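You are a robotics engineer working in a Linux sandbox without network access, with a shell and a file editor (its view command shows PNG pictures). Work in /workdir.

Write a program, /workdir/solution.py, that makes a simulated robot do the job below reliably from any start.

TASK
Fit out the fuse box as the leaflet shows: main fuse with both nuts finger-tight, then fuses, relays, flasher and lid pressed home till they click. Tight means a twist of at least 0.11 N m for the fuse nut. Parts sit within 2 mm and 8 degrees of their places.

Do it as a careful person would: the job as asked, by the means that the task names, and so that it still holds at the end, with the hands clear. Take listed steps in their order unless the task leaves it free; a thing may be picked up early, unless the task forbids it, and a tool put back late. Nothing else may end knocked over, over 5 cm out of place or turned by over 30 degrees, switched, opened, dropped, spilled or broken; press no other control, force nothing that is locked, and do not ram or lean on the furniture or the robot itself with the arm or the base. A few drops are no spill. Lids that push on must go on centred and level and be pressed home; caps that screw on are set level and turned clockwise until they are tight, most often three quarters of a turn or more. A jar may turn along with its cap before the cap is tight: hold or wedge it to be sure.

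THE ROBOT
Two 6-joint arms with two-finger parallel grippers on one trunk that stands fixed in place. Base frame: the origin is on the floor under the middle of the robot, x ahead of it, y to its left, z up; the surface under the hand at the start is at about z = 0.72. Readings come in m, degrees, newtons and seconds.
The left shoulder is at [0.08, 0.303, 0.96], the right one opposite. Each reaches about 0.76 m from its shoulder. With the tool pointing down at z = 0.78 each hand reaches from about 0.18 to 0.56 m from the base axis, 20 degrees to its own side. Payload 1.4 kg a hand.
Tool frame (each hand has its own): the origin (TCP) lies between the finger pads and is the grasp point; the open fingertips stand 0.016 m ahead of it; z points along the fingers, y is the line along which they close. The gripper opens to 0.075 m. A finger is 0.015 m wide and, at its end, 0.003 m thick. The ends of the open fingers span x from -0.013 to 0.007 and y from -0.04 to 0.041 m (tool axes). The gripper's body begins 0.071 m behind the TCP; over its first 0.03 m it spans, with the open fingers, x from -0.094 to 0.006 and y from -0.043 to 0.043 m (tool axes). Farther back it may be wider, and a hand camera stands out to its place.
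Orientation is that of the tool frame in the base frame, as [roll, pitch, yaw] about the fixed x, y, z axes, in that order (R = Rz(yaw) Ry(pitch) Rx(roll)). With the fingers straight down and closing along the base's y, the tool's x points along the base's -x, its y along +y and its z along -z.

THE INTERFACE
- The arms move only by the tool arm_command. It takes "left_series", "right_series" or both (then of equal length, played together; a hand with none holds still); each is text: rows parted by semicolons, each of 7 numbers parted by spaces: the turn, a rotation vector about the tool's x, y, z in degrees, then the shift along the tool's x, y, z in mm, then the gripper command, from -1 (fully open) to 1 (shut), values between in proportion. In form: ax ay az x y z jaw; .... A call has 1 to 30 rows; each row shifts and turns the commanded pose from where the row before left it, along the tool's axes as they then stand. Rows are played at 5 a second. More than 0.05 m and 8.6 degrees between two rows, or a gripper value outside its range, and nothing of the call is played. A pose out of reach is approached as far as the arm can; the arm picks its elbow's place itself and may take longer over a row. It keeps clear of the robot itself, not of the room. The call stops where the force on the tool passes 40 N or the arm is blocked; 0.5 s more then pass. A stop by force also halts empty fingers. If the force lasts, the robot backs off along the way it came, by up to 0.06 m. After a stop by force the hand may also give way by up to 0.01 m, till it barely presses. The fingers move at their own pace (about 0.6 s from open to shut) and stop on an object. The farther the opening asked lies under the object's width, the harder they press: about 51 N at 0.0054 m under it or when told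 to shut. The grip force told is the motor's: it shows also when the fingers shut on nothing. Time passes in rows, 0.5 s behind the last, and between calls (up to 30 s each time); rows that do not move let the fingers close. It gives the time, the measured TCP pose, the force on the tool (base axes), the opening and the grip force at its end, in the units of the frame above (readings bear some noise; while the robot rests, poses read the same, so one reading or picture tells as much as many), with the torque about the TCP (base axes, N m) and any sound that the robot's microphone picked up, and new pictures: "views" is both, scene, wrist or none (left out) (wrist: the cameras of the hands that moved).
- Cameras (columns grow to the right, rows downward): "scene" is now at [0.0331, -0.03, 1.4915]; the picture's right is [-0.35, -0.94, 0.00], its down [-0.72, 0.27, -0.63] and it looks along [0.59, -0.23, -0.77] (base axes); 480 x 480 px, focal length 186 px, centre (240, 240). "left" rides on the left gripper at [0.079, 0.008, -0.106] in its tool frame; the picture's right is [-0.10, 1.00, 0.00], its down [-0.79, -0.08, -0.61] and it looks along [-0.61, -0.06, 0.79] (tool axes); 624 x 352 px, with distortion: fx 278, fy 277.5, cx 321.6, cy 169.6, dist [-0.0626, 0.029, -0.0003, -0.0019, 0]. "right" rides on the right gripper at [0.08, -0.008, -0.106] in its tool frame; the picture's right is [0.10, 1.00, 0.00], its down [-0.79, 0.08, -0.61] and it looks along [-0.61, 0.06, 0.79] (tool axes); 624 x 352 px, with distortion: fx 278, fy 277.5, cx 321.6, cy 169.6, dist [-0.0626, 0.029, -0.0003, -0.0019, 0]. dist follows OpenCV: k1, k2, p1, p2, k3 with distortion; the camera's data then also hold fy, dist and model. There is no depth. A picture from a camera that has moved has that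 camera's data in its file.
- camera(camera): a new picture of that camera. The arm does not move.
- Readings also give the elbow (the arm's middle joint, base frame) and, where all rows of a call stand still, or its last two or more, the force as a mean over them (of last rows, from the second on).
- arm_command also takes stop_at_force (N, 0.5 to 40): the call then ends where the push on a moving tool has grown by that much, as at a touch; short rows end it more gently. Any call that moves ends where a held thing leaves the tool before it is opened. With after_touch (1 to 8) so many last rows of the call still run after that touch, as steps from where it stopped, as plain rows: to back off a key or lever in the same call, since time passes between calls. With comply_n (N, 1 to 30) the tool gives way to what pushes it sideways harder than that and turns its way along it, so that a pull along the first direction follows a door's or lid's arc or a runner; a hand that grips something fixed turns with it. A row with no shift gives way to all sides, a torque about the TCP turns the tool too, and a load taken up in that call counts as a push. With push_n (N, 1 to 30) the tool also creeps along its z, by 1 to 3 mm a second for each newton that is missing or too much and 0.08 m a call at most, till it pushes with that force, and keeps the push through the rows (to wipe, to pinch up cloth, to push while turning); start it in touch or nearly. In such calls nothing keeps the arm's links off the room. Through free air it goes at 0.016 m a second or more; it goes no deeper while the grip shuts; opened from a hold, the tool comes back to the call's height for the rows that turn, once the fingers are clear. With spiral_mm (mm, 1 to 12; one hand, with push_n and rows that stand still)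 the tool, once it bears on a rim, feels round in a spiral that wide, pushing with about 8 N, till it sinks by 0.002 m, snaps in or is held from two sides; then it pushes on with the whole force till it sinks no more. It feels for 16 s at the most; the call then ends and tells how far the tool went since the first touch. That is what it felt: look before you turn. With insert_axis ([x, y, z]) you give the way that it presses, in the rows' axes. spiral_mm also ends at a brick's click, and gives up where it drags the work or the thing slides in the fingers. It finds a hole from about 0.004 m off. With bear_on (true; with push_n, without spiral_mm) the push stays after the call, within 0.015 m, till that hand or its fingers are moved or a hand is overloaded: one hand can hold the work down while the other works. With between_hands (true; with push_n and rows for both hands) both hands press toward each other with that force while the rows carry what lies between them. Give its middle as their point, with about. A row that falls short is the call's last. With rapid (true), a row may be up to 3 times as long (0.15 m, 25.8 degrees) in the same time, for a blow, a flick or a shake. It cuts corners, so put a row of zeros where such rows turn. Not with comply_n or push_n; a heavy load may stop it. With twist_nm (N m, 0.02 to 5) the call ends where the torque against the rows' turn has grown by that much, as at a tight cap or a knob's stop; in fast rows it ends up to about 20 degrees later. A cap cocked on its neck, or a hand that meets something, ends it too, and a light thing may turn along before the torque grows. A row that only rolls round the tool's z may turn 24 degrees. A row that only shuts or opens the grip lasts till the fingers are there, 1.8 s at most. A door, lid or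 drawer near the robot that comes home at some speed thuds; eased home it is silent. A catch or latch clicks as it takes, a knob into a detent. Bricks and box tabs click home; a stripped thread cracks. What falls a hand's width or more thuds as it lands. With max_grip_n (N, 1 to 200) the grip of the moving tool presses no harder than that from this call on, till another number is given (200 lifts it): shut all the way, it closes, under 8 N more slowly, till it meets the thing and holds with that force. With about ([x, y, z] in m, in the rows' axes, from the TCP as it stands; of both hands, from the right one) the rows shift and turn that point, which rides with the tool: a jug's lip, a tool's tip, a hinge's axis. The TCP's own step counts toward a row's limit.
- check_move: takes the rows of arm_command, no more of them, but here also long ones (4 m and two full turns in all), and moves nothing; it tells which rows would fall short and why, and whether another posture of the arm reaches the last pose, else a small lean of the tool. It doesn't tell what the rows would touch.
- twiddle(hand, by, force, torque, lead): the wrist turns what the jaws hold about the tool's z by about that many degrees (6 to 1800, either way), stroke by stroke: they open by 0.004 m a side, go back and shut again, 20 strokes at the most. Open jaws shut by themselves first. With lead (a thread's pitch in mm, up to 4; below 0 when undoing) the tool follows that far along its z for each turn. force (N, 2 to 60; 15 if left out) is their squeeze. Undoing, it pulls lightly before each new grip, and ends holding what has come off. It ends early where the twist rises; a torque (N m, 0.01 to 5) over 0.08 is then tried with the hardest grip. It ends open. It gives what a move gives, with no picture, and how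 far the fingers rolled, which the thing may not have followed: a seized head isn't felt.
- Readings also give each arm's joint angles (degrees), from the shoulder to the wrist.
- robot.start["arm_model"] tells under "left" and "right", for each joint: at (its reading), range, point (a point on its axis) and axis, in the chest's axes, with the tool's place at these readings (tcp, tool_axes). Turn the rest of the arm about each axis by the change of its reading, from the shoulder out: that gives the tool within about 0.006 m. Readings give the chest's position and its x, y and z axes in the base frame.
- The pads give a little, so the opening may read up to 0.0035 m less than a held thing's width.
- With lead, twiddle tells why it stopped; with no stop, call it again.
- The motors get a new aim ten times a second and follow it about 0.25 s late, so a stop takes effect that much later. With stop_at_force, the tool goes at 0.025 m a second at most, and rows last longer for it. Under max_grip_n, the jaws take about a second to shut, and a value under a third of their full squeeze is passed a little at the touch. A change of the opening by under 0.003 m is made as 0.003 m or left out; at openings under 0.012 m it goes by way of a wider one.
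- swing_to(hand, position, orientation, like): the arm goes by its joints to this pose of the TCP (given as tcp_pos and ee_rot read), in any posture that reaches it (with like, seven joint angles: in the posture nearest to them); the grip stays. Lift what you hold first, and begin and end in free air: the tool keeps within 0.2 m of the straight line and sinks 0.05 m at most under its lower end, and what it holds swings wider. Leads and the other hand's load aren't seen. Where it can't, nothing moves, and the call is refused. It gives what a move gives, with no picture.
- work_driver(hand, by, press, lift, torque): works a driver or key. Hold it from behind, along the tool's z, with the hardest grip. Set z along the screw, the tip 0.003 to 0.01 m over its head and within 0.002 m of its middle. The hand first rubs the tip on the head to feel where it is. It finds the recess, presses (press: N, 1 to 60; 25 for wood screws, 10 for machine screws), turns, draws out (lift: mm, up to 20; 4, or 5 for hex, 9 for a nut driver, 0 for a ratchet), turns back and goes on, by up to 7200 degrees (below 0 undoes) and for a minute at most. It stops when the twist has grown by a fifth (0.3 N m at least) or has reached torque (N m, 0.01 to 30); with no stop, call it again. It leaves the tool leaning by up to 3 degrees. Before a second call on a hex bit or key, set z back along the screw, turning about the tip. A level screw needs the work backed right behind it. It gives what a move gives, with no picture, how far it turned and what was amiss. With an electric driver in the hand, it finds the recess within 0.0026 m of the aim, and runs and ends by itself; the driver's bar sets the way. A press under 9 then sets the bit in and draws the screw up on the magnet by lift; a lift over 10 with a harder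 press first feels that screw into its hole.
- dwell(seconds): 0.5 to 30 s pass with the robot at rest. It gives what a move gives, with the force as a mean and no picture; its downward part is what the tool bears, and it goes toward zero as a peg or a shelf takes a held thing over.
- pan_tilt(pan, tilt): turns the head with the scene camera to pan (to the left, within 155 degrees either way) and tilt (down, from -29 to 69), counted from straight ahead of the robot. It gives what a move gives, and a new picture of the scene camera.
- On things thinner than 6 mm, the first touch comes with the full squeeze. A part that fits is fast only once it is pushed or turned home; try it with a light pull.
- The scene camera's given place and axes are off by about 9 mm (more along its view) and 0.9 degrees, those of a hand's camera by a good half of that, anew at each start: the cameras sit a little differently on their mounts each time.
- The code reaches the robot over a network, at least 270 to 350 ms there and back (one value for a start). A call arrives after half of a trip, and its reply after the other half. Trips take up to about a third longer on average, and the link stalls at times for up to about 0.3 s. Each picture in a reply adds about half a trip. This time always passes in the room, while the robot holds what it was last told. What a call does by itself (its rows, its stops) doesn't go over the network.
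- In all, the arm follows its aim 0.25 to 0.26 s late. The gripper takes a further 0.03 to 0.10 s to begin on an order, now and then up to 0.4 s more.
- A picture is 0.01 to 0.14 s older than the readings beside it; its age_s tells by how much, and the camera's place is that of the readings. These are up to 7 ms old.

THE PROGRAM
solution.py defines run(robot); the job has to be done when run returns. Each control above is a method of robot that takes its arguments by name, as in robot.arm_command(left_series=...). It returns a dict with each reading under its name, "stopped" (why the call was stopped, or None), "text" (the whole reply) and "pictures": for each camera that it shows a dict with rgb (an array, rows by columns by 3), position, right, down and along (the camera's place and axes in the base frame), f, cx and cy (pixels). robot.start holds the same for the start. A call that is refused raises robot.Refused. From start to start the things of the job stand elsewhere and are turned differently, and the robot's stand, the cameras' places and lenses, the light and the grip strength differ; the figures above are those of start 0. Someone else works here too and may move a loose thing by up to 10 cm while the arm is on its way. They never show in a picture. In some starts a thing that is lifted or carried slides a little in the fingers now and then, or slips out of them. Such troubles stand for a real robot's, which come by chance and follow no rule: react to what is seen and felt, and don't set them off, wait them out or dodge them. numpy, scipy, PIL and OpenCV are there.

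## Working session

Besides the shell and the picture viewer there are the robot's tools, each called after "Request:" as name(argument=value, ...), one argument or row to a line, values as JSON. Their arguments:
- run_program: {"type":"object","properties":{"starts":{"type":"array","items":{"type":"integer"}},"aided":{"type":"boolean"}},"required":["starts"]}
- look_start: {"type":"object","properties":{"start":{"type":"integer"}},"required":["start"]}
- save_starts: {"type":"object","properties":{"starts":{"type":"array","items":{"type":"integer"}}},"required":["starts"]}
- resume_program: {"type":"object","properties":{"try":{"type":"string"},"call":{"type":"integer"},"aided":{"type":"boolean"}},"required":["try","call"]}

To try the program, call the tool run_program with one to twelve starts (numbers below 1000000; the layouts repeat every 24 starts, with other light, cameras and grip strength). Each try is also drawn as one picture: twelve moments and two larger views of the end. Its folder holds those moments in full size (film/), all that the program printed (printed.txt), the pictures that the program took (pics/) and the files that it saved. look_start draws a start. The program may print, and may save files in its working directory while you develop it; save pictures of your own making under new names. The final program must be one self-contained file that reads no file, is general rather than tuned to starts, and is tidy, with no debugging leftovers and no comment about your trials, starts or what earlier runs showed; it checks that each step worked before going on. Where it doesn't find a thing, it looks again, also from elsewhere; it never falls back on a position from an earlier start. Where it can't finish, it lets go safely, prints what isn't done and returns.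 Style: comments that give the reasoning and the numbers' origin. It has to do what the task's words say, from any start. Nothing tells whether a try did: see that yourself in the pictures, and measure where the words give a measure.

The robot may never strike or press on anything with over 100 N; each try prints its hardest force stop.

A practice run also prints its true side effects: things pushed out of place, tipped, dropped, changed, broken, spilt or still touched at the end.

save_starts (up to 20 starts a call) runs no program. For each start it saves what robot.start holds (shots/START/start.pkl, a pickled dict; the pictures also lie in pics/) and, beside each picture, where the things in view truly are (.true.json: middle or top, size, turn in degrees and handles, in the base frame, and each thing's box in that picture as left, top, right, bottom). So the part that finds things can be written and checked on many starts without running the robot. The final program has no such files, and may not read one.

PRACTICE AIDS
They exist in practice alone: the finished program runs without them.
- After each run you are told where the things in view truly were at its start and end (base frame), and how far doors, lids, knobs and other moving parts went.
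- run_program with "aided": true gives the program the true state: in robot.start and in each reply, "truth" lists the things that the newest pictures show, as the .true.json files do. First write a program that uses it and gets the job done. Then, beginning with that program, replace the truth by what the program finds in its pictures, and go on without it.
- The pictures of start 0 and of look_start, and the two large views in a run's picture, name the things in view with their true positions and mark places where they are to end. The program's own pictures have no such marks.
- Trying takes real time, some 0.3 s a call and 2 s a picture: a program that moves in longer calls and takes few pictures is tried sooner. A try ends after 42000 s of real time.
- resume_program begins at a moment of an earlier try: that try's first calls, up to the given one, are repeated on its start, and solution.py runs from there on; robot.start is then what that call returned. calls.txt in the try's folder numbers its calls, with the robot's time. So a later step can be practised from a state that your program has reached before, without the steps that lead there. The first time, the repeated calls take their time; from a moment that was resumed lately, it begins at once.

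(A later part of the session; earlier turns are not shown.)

```bash
cd /workdir; ls; ls src dev tools; wc -l src/* dev/*.py
```

```text
dev
pics
runs
shots
solution.py
src
start0
tools
dev:
__pycache__
ba0.pkl
ba1.pkl
ba2.pkl
boxes.pkl
cam.py
e1.py
e2.py
e3.py
e4.py
e5.py
e6.py
fing.pkl
kin.py
km.pkl
mos.npy
sol.py
truth_mine.pkl
x0.py
x1.py

src:
dbg.py
s1_geom.py
s1h_shape.py
s2_arm.py
s3_box.py
s3k_kinds.py
s4_cal.py
s4v_vision.py
s5_room.py

tools:
ba0.py
ba1.py
ba2.py
boxes.py
build
cal0.py
cal1.py
cal2.py
col0.py
cp
fing0.py
fing1.py
km0.py
km1.py
km2.py
km3.py
km4.py
last
layouts.py
mont.py
mos.py
recal.py
smos.py
t_box.py
truth.py
vis0.py
vm.py
    49 src/dbg.py
   173 src/s1_geom.py
    74 src/s1h_shape.py
   303 src/s2_arm.py
   145 src/s3_box.py
    77 src/s3k_kinds.py
    48 src/s4_cal.py
   130 src/s4v_vision.py
   194 src/s5_room.py
    24 dev/cam.py
    89 dev/e1.py
    27 dev/e2.py
    16 dev/e3.py
    25 dev/e4.py
    11 dev/e5.py
    19 dev/e6.py
    38 dev/kin.py
  1193 dev/sol.py
    64 dev/x0.py
   157 dev/x1.py
  2856 total
```

```bash
cd /workdir; cat src/s1_geom.py src/s1h_shape.py src/s2_arm.py
```

```text
import functools
import itertools

import cv2
import numpy as np
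from scipy.optimize import least_squares
from scipy.spatial import ConvexHull, cKDTree
from scipy.spatial.transform import Rotation

cv2.setNumThreads(1)
MM = 0.001
DEG = np.pi / 180
UP = np.array([0.0, 0.0, 1.0])


class Trouble(Exception):
    """A step did not work out; the caller looks again and tries anew."""


# ---------------------------------------------------------------- geometry
# A pose is a 4 x 4 matrix.  Lengths are in metres, angles in radians.

def unit(v):
    return np.asarray(v, float) / np.linalg.norm(v)


def rot(v):
    """Rotation matrix of a rotation vector."""
    return cv2.Rodrigues(np.asarray(v, float))[0]


def rotvec(R):
    return Rotation.from_matrix(R).as_rotvec()


def pose(p=(0, 0, 0), R=None):
    T = np.eye(4)
    T[:3, 3] = p
    if R is not None:
        T[:3, :3] = R
    return T


def shift(x=0.0, y=0.0, z=0.0):
    return pose((x, y, z))


def turn(x=0.0, y=0.0, z=0.0):
    return pose(R=rot((x, y, z)))


def inv(T):
    return pose(-T[:3, :3].T @ T[:3, 3], T[:3, :3].T)


def apply(T, points):
    return np.asarray(points, float) @ T[:3, :3].T + T[:3, 3]


def nudge(T, d):
    """T shifted by d[:3] and turned by d[3:], both along its own axes."""
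    return T @ pose(d[:3], rot(d[3:]))


def between(A, B):
    """The six numbers that nudge A into B."""
    D = inv(A) @ B
    return np.r_[D[:3, 3], rotvec(D[:3, :3])]


def blend(A, B, s):
    return nudge(A, s * between(A, B))


def wrap(angle, period=2 * np.pi):
    return (angle + period / 2) % period - period / 2


def heading(v):
    return np.arctan2(v[1], v[0])


def poses(p, R):
    """A stack of poses."""
    T = np.zeros(np.broadcast_shapes(np.shape(p)[:-1], R.shape[:-2]) + (4, 4))
    T[..., :3, :3], T[..., :3, 3], T[..., 3, 3] = R, p, 1.0
    return T


def attitudes(yaw, lean=0.0, roll=0.0, side=0.0):
    """Tool orientations: fingers down, facing `yaw`, leaning forward by `lean` and to the left by
    `side`.  Without roll the camera is behind the fingers."""
    yaw, lean, roll, side = np.broadcast_arrays(yaw, lean, roll, side)
    R = Rotation.from_euler("ZYX", np.stack([yaw, -lean, side], -1))
    return (R * Rotation.from_euler("YZ", np.stack([np.full(roll.shape, np.pi), roll], -1))).as_matrix()


def combinations(*values):
    """Every combination of the values, as one flat array for each argument."""
    return [a.ravel() for a in np.meshgrid(*values, indexing="ij")]


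def cuboid(low, high):
    return np.array(list(itertools.product(*zip(low, high))), float)


def fill(corners, spacing):
    """Points on the faces of a body whose eight corners are ordered as those of `cuboid`."""
    corners = np.reshape(corners, (2, 2, 2, 3))
    shares = [np.linspace(0, 1, int(np.linalg.norm(np.diff(corners, axis=k), axis=-1).max() / spacing) + 2) for k in range(3)]
    a, b, c = combinations(*shares)
    skin = (a % 1) * (b % 1) * (c % 1) == 0
    return np.einsum("in,jn,kn,ijkd->nd", *[np.array([1 - s[skin], s[skin]]) for s in (a, b, c)], corners)


def grid(xs, ys, z=0.0):
    X, Y = np.meshgrid(xs, ys, indexing="ij")
    return np.stack([X, Y, np.full_like(X, z)], -1)


# ---------------------------------------------------------------- pictures

class View:
    """One picture and the pose of its camera (x right, y down, z along the view)."""

    def __init__(self, picture):
        self.rgb = np.ascontiguousarray(picture["rgb"])
        axes = np.array([picture["right"], picture["down"], picture["along"]], float).T
        self.T = pose(picture["position"], Rotation.from_matrix(axes).as_matrix())
        self.K = np.array([[picture["f"], 0, picture["cx"]],
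                           [0, picture.get("fy", picture["f"]), picture["cy"]], [0, 0, 1.0]])
        self.dist = np.array(picture.get("dist", np.zeros(5)), float)
        self.free = np.ones(self.rgb.shape[:2], np.uint8)    # 0 where a gripper hides the scene

    @property
    def centre(self):
        return self.T[:3, 3]

    def pixels(self, P):
        """Pixels of points that are given in the camera's axes."""
        z = np.maximum(P[..., 2], 1e-4)
        x, y = P[..., 0] / z, P[..., 1] / z
        k1, k2, p1, p2, k3 = self.dist.tolist()
        (fx, _, cx), (_, fy, cy), _ = self.K.tolist()
        r = np.minimum(x * x + y * y, 4.0)
        g = 1 + r * (k1 + r * (k2 + r * k3))
        u = x * g + 2 * p1 * x * y + p2 * (r + 2 * x * x)
        v = y * g + p1 * (r + 2 * y * y) + 2 * p2 * x * y
        return np.stack([fx * u + cx, fy * v + cy], -1)

    def project(self, P):
        return self.pixels((np.asarray(P, float) - self.centre) @ self.T[:3, :3])

    def rays(self, uv):
        uv = np.asarray(uv, float)
        n = cv2.undistortPointsIter(uv.reshape(-1, 1, 2), self.K, self.dist, None, None, (3, 20, 1e-9))
        n = n.reshape(uv.shape)
        return np.concatenate([n, np.ones_like(n[..., :1])], -1) @ self.T[:3, :3].T

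    def on_level(self, uv, z):
        d = self.rays(uv)
        return self.centre + d * ((z - self.centre[2]) / d[..., 2])[..., None]

    def sample(self, uv, image=None):
        """Interpolated values at a two-dimensional array of pixels; 0 outside the picture."""
        uv = np.clip(uv, -1e4, 1e4).astype(np.float32)
        return cv2.remap(self.rgb if image is None else image, uv[..., 0], uv[..., 1], cv2.INTER_LINEAR)

    def hide(self, points, margin):
        """Marks the outline of a convex body as hidden."""
        hull = cv2.convexHull(np.clip(self.project(points), -3e3, 3e3).astype(np.int32))
        cv2.fillConvexPoly(self.free, hull, 0)
        cv2.polylines(self.free, [hull], True, 0, max(1, 2 * margin))


# ---------------------------------------------------------------- shapes

class Solid:
    """A convex body of one colour, given by its corners in mm."""

    def __init__(self, corners, colour):
        self.corners, self.colour = np.array(corners, float) * MM, colour
        hull = ConvexHull(self.corners)
        self.planes, self.triangles = hull.equations, self.corners[hull.simplices]
        self.edges = [(*self.corners[np.delete(hull.simplices[i], k)], self.planes[i, :3], self.planes[j, :3])
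                      for i, neighbours in enumerate(hull.neighbors) for k, j in enumerate(neighbours)
                      if i < j and self.planes[i, :3] @ self.planes[j, :3] < 0.9999]

    def contains(self, points):
        return (points @ self.planes[:, :3].T + self.planes[:, 3]).max(-1) < 0

    def hides(self, points, eye):
        """Whether the body lies between the points and the eye."""
        height = points @ self.planes[:, :3].T + self.planes[:, 3] + 0.1 * MM
        slope = (eye - points) @ self.planes[:, :3].T + 1e-12
        s = -height / slope
        return np.where(slope < 0, s, 0).max(-1).clip(0) < np.where(slope > 0, s, 1).min(-1).clip(None, 1)


def brick(low, high, colour):
    return Solid(cuboid(low, high), colour)


def prism(radius, low, high, colour, sides=20, at=(0, 0)):
    angles = np.arange(sides) * 2 * np.pi / sides
    return Solid([(at[0] + radius * np.cos(a), at[1] + radius * np.sin(a), z) for a in angles for z in (low, high)], colour)


class Shape:
    """Convex bodies that make up a thing, with evenly spread points on its skin and its edges."""

    def __init__(self, *solids):
        self.solids = solids
        self.corners = np.vstack([solid.corners for solid in solids])
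        self.low, self.high = self.corners.min(0), self.corners.max(0)

    def outside(self, points, own):
        return ~np.any([np.zeros(len(points), bool)] + [solid.contains(points) for solid in self.solids if solid is not own], 0)

    def skin(self):
        """For each colour: points, normals times the area that each stands for."""
        groups = {}
        for solid in self.solids:
            a, b, c = solid.triangles.transpose(1, 0, 2)
            areas = np.linalg.norm(np.cross(b - a, c - a), axis=1) / 2
            count = int(np.clip(areas.sum() / (2.2 * MM) ** 2, 16, 300))
            share = (np.arange(count) + 0.5) / count * areas.sum()
            face = np.searchsorted(np.cumsum(areas), share)
            s = np.sqrt((np.cumsum(areas)[face] - share) / areas[face])[:, None]
            t = (np.arange(count) * 0.618034 % 1)[:, None]        # the golden ratio spreads them evenly
            points, normals = (a[face] + s * ((b - a)[face] + t * (c - b)[face])), solid.planes[face, :3]
            keep = self.outside(points + 0.1 * MM * normals, solid)
            groups.setdefault(solid.colour, []).append(np.hstack([points, normals * areas.sum() / count])[keep])
        return {colour: np.hsplit(np.vstack(rows).astype(np.float32), 2) for colour, rows in groups.items()}

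    def edges(self):
        """Points 1.5 mm apart: place, direction, and the normals of the two faces that meet there."""
        rows = []
        for solid in self.solids:
            for a, b, n, m in solid.edges:
                count = max(1, int(np.linalg.norm(b - a) / (1.5 * MM)) - 1)
                points = np.linspace(a, b, count + 2)[1:-1]
                keep = self.outside(points + 0.1 * MM * n, solid) & self.outside(points + 0.1 * MM * m, solid)
                rows += [(p, unit(b - a), n, m) for p in points[keep]]
        return np.array(rows).transpose(1, 0, 2)


# ---------------------------------------------------------------- the arms

JOINTS = [0, 1, 3, 4, 5, 6]        # the third of the seven readings is a dummy
FULL_OPENING = 0.075
TIP = 16 * MM                      # the fingertips, ahead of the TCP
# Joint stiffness (N m / rad), from force readings against the joints' lag when pressing on the bench.
STIFFNESS = np.array([80.0, 80.0, 80.0, 10.0, 10.0, 10.0])
# Lag at which a joint breaks loose from its friction: first guesses, refined as the arm moves.
FRICTION = np.array([0.3, 1.6, 1.1, 1.35, 0.9, 0.8]) * DEG
STRETCHED = 22 * DEG               # the controller straightens the elbow to about 18 degrees
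BENT = 42 * DEG                    # with a straighter elbow the hand strays sideways, unseen by the readings


def finger_solids(opening):
    """The two fingers as four convex bodies in the tool frame.

    A finger, measured with the other hand's camera, is a wedge: 13 x 3 mm at the tip, its edge
    away from the camera sloping back at 47 degrees, 7 mm thick 30 mm up and 22 mm at its root.
    """
    tip = [(6, 0, 16), (-7, 0, 16), (6, 3, 16), (-7, 3, 16)]
    waist = [(4.5, 0, -14), (-40, 0, -14), (4.5, 7, -14), (-40, 7, -14)]
    root = [(2, 0, -66), (-94, 0, -55), (2, 22, -66), (-94, 22, -55)]
    return [(np.array(a + b) * MM + [0, opening / 2, 0]) * [1, side, 1]
            for side in (1, -1) for a, b in ((tip, waist), (waist, root))]


GRIPPER_BODY = cuboid((-0.094, -0.05, -0.10), (0.006, 0.05, -0.062))


@functools.lru_cache(maxsize=64)
def gripper_points(opening):
    """Points of the gripper and the wrist, and the distance that each must keep from things."""
    fingers = finger_solids(opening)
    groups = [(fill(fingers[k], 3 * MM), 0.0) for k in (0, 2)] + [(fill(fingers[k], 10 * MM), 4.0) for k in (1, 3)]
    groups += [(fill(GRIPPER_BODY, 14 * MM), 6.0),
               (np.linspace((-0.01, 0, -0.115), (0.07, 0, -0.115), 7), 14.0),    # the camera's stalk
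               ([(0.086, 0, -0.114)], 24.0),                                     # the camera
               ([(-0.044, 0, z) for z in (-0.125, -0.15, -0.17, -0.2, -0.24)], 48.0)]
    return (np.vstack([points for points, _ in groups]).astype(np.float32),
            np.concatenate([np.full(len(points), radius * MM, np.float32) for points, radius in groups]))


class Hand:
    """One arm with its gripper and camera.

    Joint values `q` are always motor readings.  `tool(q)` is where the tool truly is: it adds the
    joint errors found by `calibrate`.  The command is tracked as joint values too, since friction
    and stiffness belong to the joints.
    """

    def __init__(self, robot, side):
        self.robot, self.side = robot, side
        start, model = robot.start, robot.start["arm_model"][side]
        chest = np.array(start["chest position"], float)
        self.q_start = np.array(model["at"])[JOINTS] * DEG
        self.limits = np.array(model["range"])[JOINTS] * DEG
        self.points = np.array(model["point"])[JOINTS] + chest
        self.axes = np.array([unit(model["axis"][j]) for j in JOINTS])
        axes = Rotation.from_matrix(np.array(model["tool_axes"]).T).as_matrix()
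        self.tool_start = pose(model["tcp"] + chest, axes)
        self.shoulder, hinge, elbow, pitch, yaw, _ = self.points
        wrist = yaw + self.axes[4] * ((pitch - yaw) @ self.axes[4])     # where the last two axes meet
        self.wrist = apply(inv(self.tool_start), wrist)
        self.hinge = np.linalg.norm((hinge - self.shoulder)[:2]) + 1j * (hinge - self.shoulder)[2]
        self.links = np.linalg.norm([elbow - hinge, pitch - elbow, wrist - pitch], axis=1)
        self.signs = np.sign(self.angles(self.forward(self.q_start + 0.01)) - self.angles(self.tool_start))
        self.zeros = self.q_start - self.signs * self.angles(self.tool_start)
        self.edge = {1: FRICTION.copy(), -1: FRICTION.copy()}
        self.jaw = -1.0
        self.load, self.grip = None, None       # the part that is held, and its pose in the tool frame
        self.sounds = []
        self.adrift = False
        self.read(start)
        self.command = self.q.copy()
        self.eye_drawn = inv(self.forward(self.q)) @ View(start["pictures"][side]).T
        self.set_errors(np.zeros(17))
        self.sightings = []

    # -- kinematics

    def chain(self, q):
        """Tool pose by the arm's model, and its Jacobian (joints by rows; shift, then turn)."""
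        R, t, points, axes = np.eye(3), np.zeros(3), [], []
        for point, axis, angle in zip(self.points, self.axes, q - self.q_start):
            points.append(R @ point + t)
            axes.append(R @ axis)
            Q = rot(axis * angle)
            t, R = t + R @ (point - Q @ point), R @ Q
        T = pose(t, R) @ self.tool_start
        axes = np.array(axes)
        return T, np.hstack([np.cross(axes, T[:3, 3] - np.array(points)), axes])

    def forward(self, q):
        return self.chain(q)[0]

    def droop(self, q):
        """How far the joints give under the arm's weight, unseen by the motors: 0.46 degrees at the
        shoulder and 0.67 at the wrist for a level link, and the wrist's yaw has 0.19 of play to each
        side.  Fitted to pictures of the box from a few hundred postures."""
        _, lift, bend, wrist, yaw, _ = np.moveaxis((q - self.zeros) * self.signs, -1, 0)
        level = np.cos(lift - bend + wrist)
        shoulder = np.cos(lift) + 0.6 * np.cos(lift - bend) + 0.25 * level
        none = np.zeros_like(level)
        return np.stack([none, -0.46 * shoulder, none, -0.67 * level * np.cos(yaw), -0.19 * np.tanh(10 * np.sin(yaw)), none], -1) * DEG * self.signs

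    def tool(self, q=None):
        q = self.q if q is None else q
        return self.mount @ self.forward(q + self.offsets + self.droop(q))

    def set_errors(self, errors):
        """Errors of the six joints, of the camera's place (6) and of the arm's foot (3 shifts, 2 tilts).

        The same fit shows that the foot leans back by 0.86 degrees, and that the large errors of the
        wrist come with others that keep the tool near its place: 3.9 mm of the foot for a degree of
        pitch, and 0.28 degrees of the first joint for one of yaw.
        """
        self.errors = errors
        self.offsets = errors[:6] + [0.28 * errors[4], 0, 0, 0, 0, 0]
        self.eye = nudge(self.eye_drawn, errors[6:12])
        foot = errors[12:15] + np.array([3.9 * errors[3] / DEG, 0, -1.3]) * MM
        self.mount = pose(self.shoulder + foot, rot([errors[15], errors[16] - 0.86 * DEG, 0])) @ pose(-self.shoulder)

    def angles(self, T):
        """The arm's six angles for tool poses T, each up to a sign and a constant; NaN if too far.

        Shoulder, elbow and wrist pitch work in one upright plane, in which a point is written as a
        complex number: reach + i height.
        """
        wrist = T[..., :3, :3] @ self.wrist + T[..., :3, 3] - self.shoulder
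        swing = np.arctan2(wrist[..., 1], wrist[..., 0])
        flat = (T[..., 0, :3] + 1j * T[..., 1, :3]) * np.exp(-1j * swing)[..., None]
        x, y, z = np.moveaxis(flat.real + 1j * T[..., 2, :3], -1, 0)
        z = z / np.abs(z)
        upper, fore, short = self.links
        span = np.hypot(wrist[..., 0], wrist[..., 1]) + 1j * wrist[..., 2] - short * z - self.hinge
        cosine = (np.abs(span) ** 2 - upper ** 2 - fore ** 2) / (2 * upper * fore)
        bend = np.arccos(np.where(np.abs(cosine) < 1, cosine, np.nan))
        lift = np.angle(span) + np.arctan2(fore * np.sin(bend), upper + fore * np.cos(bend))
        return np.stack([swing, lift, bend, wrap(np.angle(z) - lift + bend), np.arcsin(flat.imag[..., 2].clip(-1, 1)),
                         np.arctan2((y / z).imag, -(x / z).imag)], -1)

    def postures(self, T, elbow=BENT, margin=4 * DEG):
        """Readings at which the tool is truly at the poses T; NaN where the arm cannot take them."""
        q = self.angles(inv(self.mount) @ T) * self.signs + self.zeros - self.offsets
        q = q - self.droop(q - self.droop(q))
        fine = ((q > self.limits[:, 0] + margin) & (q < self.limits[:, 1] - margin)).all(-1) & (q[..., 2] > elbow)
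        return np.where(fine[..., None], q, np.nan)

    def solve(self, T, elbow=STRETCHED, margin=2 * DEG):
        q = self.postures(T, elbow, margin)
        if np.isnan(q[0]):
            raise Trouble("out of the %s arm's reach" % self.side)
        return q

    # -- readings

    def read(self, reply):
        """Takes the state from a reply.  The joints come in tenths of a degree, and the tool's
        position in tenths of a millimetre; together they give the joints more finely."""
        name = self.side + "_"
        q = np.array(reply[name + "joint angles"], float)[JOINTS] * DEG
        R = Rotation.from_euler("xyz", reply[name + "ee_rot"], degrees=True).as_matrix()
        self.reading = pose(reply[name + "tcp_pos"], R)
        T, J = self.chain(q)
        weights = np.array([6e3] * 3 + [2e3] * 9)
        error = np.r_[self.reading[:3, 3] - T[:3, 3], rotvec(R @ T[:3, :3].T), np.zeros(6)]
        self.q = q + np.linalg.lstsq(np.vstack([J.T, np.eye(6)]) * weights[:, None], error * weights, rcond=None)[0]
        self.opening = reply[name + "opening"]
        self.grip_force = reply[name + "gripper_force"]
        self.force = np.array(reply.get(name + "mean force", reply[name + "contact_force"]), float)
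        self.moment = np.array(reply[name + "moment"], float)
        self.reply = reply

    def view(self, picture=None):
        """A picture of this hand's camera (a new one if none is given) with its true pose."""
        view = View(picture or self.robot.camera(camera=self.side)["pictures"][self.side])
        view.q, view.opening, view.tool, view.hand = self.q.copy(), self.opening, self.tool(), self
        view.T = view.tool @ self.eye
        margin = 2 if len(self.sightings) > 8 else 16        # pixels; the camera's mount is some 5 mm off at first
        for solid in finger_solids(self.opening) + [GRIPPER_BODY]:
            view.hide(apply(view.tool, solid), margin)
        keep_view(view)  #DBG
        return view

    # -- moving

    def rows(self, commands):
        """Rows for arm_command that pass through the given joint commands."""
        rows, last = [], self.command
        for q in commands:
            step = between(self.forward(last), self.forward(q))
            parts = int(max(np.linalg.norm(step[:3]) / 0.045, np.linalg.norm(step[3:]) / (7.8 * DEG))) + 1
            for k in range(parts):
                d = between(*(self.forward(last + (q - last) * (k + i) / parts) for i in (0, 1)))
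                rows.append(" ".join("%.4f" % v for v in (*d[3:] / DEG, *d[:3] / MM, self.jaw)))
            last = q
        return rows

    def send(self, rows, **options):
        reply = self.robot.arm_command(**{self.side + "_series": ";".join(rows)}, **options)
        self.take(reply)
        return reply

    def take(self, reply):
        self.read(reply)
        self.sounds += [line for line in reply["text"].splitlines() if "sound" in line.lower()]
        trace(self, reply)  #DBG

    def play(self, commands, **options):
        """Commands the joints as given.  Returns whether all of it was played."""
        if self.adrift:
            self.rebase()
        rows = self.rows(commands)
        for first in range(0, len(rows), 30):
            reply = self.send(rows[first:first + 30], **options)
            if reply["stopped"] or "out of reach" in reply["text"]:
                self.rebase()
                return False
        self.command = np.array(commands[-1])
        return True

    def rebase(self):
        """After a stop or a built-in routine the command is unknown: sets it to where the arm is."""
        angles = Rotation.from_matrix(self.reading[:3, :3]).as_euler("xyz", degrees=True)
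        self.command = self.q.copy()
        try:
            self.take(self.robot.swing_to(hand=self.side, position=self.reading[:3, 3].tolist(),
                                          orientation=angles.tolist(), like=self.reply[self.side + "_joint angles"]))
            self.adrift = False
        except self.robot.Refused:      # too near the robot's body: tried again before the next move
            log("rebase refused")  #DBG
            self.adrift = True

    def lead(self, direction):
        return np.where(direction > 0, self.edge[1], -self.edge[-1]) * np.abs(direction)

    def follow(self, path, share=0.95, hold=2, learn=True):
        """Moves the joints along `path`.  A joint only turns while its command leads it by its
        friction lag, so that lead is added on the way and taken off at the end."""
        start, at, direction, commands = self.q.copy(), self.q.copy(), np.zeros(6), []
        for q in path:
            moving = np.abs(q - at) > 0.04 * DEG
            direction = np.where(moving, np.sign(q - at), direction)
            if not commands and len(path) > 1:
                commands.append(start + 0.8 * self.lead(direction))
            at = np.where(moving, q, at)
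            commands.append(at + share * self.lead(direction))
        peak = commands[-1]
        if not self.play(commands + [peak] * hold + [at]):
            raise Trouble("the %s arm was stopped: %s" % (self.side, self.reply["stopped"]))
        for j in np.flatnonzero(direction) if learn else ():
            way = int(direction[j])
            lag, edge = way * (peak[j] - self.q[j]), self.edge[way]
            if abs(self.q[j] - start[j]) > 0.06 * DEG:
                edge[j] += 0.7 * (np.clip(lag, 0.4 * FRICTION[j], 1.8 * FRICTION[j] + 0.2 * DEG) - edge[j])
            else:       # it stuck
                edge[j] = min(max(edge[j], 0.5 * (edge[j] + lag)) + 0.05 * DEG, 1.8 * FRICTION[j] + 0.2 * DEG)

    def line(self, T, step=15 * MM, start=None):
        """Joint path that takes the tool straight to T."""
        A = self.tool(start)
        d = between(A, T)
        count = int(max(np.linalg.norm(d[:3]) / step, np.linalg.norm(d[3:]) / (5 * DEG))) + 1
        return [self.solve(nudge(A, d * k / count), STRETCHED - 4 * DEG, DEG) for k in range(1, count + 1)]

    def arc(self, goal, start=None):
        """Joint path that turns all joints evenly, in steps of about a row."""
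        q = self.q if start is None else start
        count = int(np.abs((goal - q) / [4, 4, 4, 5, 6, 7]).max() / DEG) + 1
        return [q + (goal - q) * k / count for k in range(1, count + 1)]

    def go(self, T, step=15 * MM, **options):
        self.follow(self.line(T, step), **options)

    def settle(self, T, point=(0, 0, TIP), within=0.5 * MM, angle=0.7 * DEG, scale=(1, 1, 1), tries=8):
        """Brings `point` of the tool onto its place in T; returns the distance left.

        The wrist joints stick and then jump by up to 0.9 degrees, while the three large joints
        creep by tenths.  So the wrist is left alone once it is within `angle`, and the large
        joints make up for it.  `scale` weighs the error along the base's axes.
        """
        goal, target = self.solve(T), apply(T, point)
        for attempt in range(tries + 1):
            left = np.linalg.norm((apply(self.tool(), point) - target) * scale)
            loose = np.abs(goal - self.q)[3:] > angle * np.array([1, 0.7, 0.7]) * (1 + 0.15 * attempt)
            if (left < within * (1 + 0.1 * attempt) and not loose.any()) or attempt == tries:
                return left
            q = np.r_[goal[:3], np.where(loose, goal[3:], self.q[3:])]
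            for _ in range(3):
                now, J = self.tool(q), self.chain(q + self.offsets)[1]
                lever = apply(now, point) - now[:3, 3]
                J = J[:3, :3] + np.cross(J[:3, 3:], lever)
                q[:3] += np.linalg.solve(J @ J.T + 1e-4 * np.eye(3), J @ (target - apply(now, point)))
            effect = np.linalg.norm(J * scale, axis=1) * np.abs(q - self.q)[:3]
            q[:3] = np.where(effect > 0.45 * within, q[:3], self.q[:3])
            self.follow([q], share=1.0)

    def set_opening(self, opening):
        """Opens or closes the fingers to a width, with the arm at rest."""
        self.jaw = float(np.clip(1 - 2 * opening / FULL_OPENING, -1, 1))
        self.play([self.command] * 3)
```

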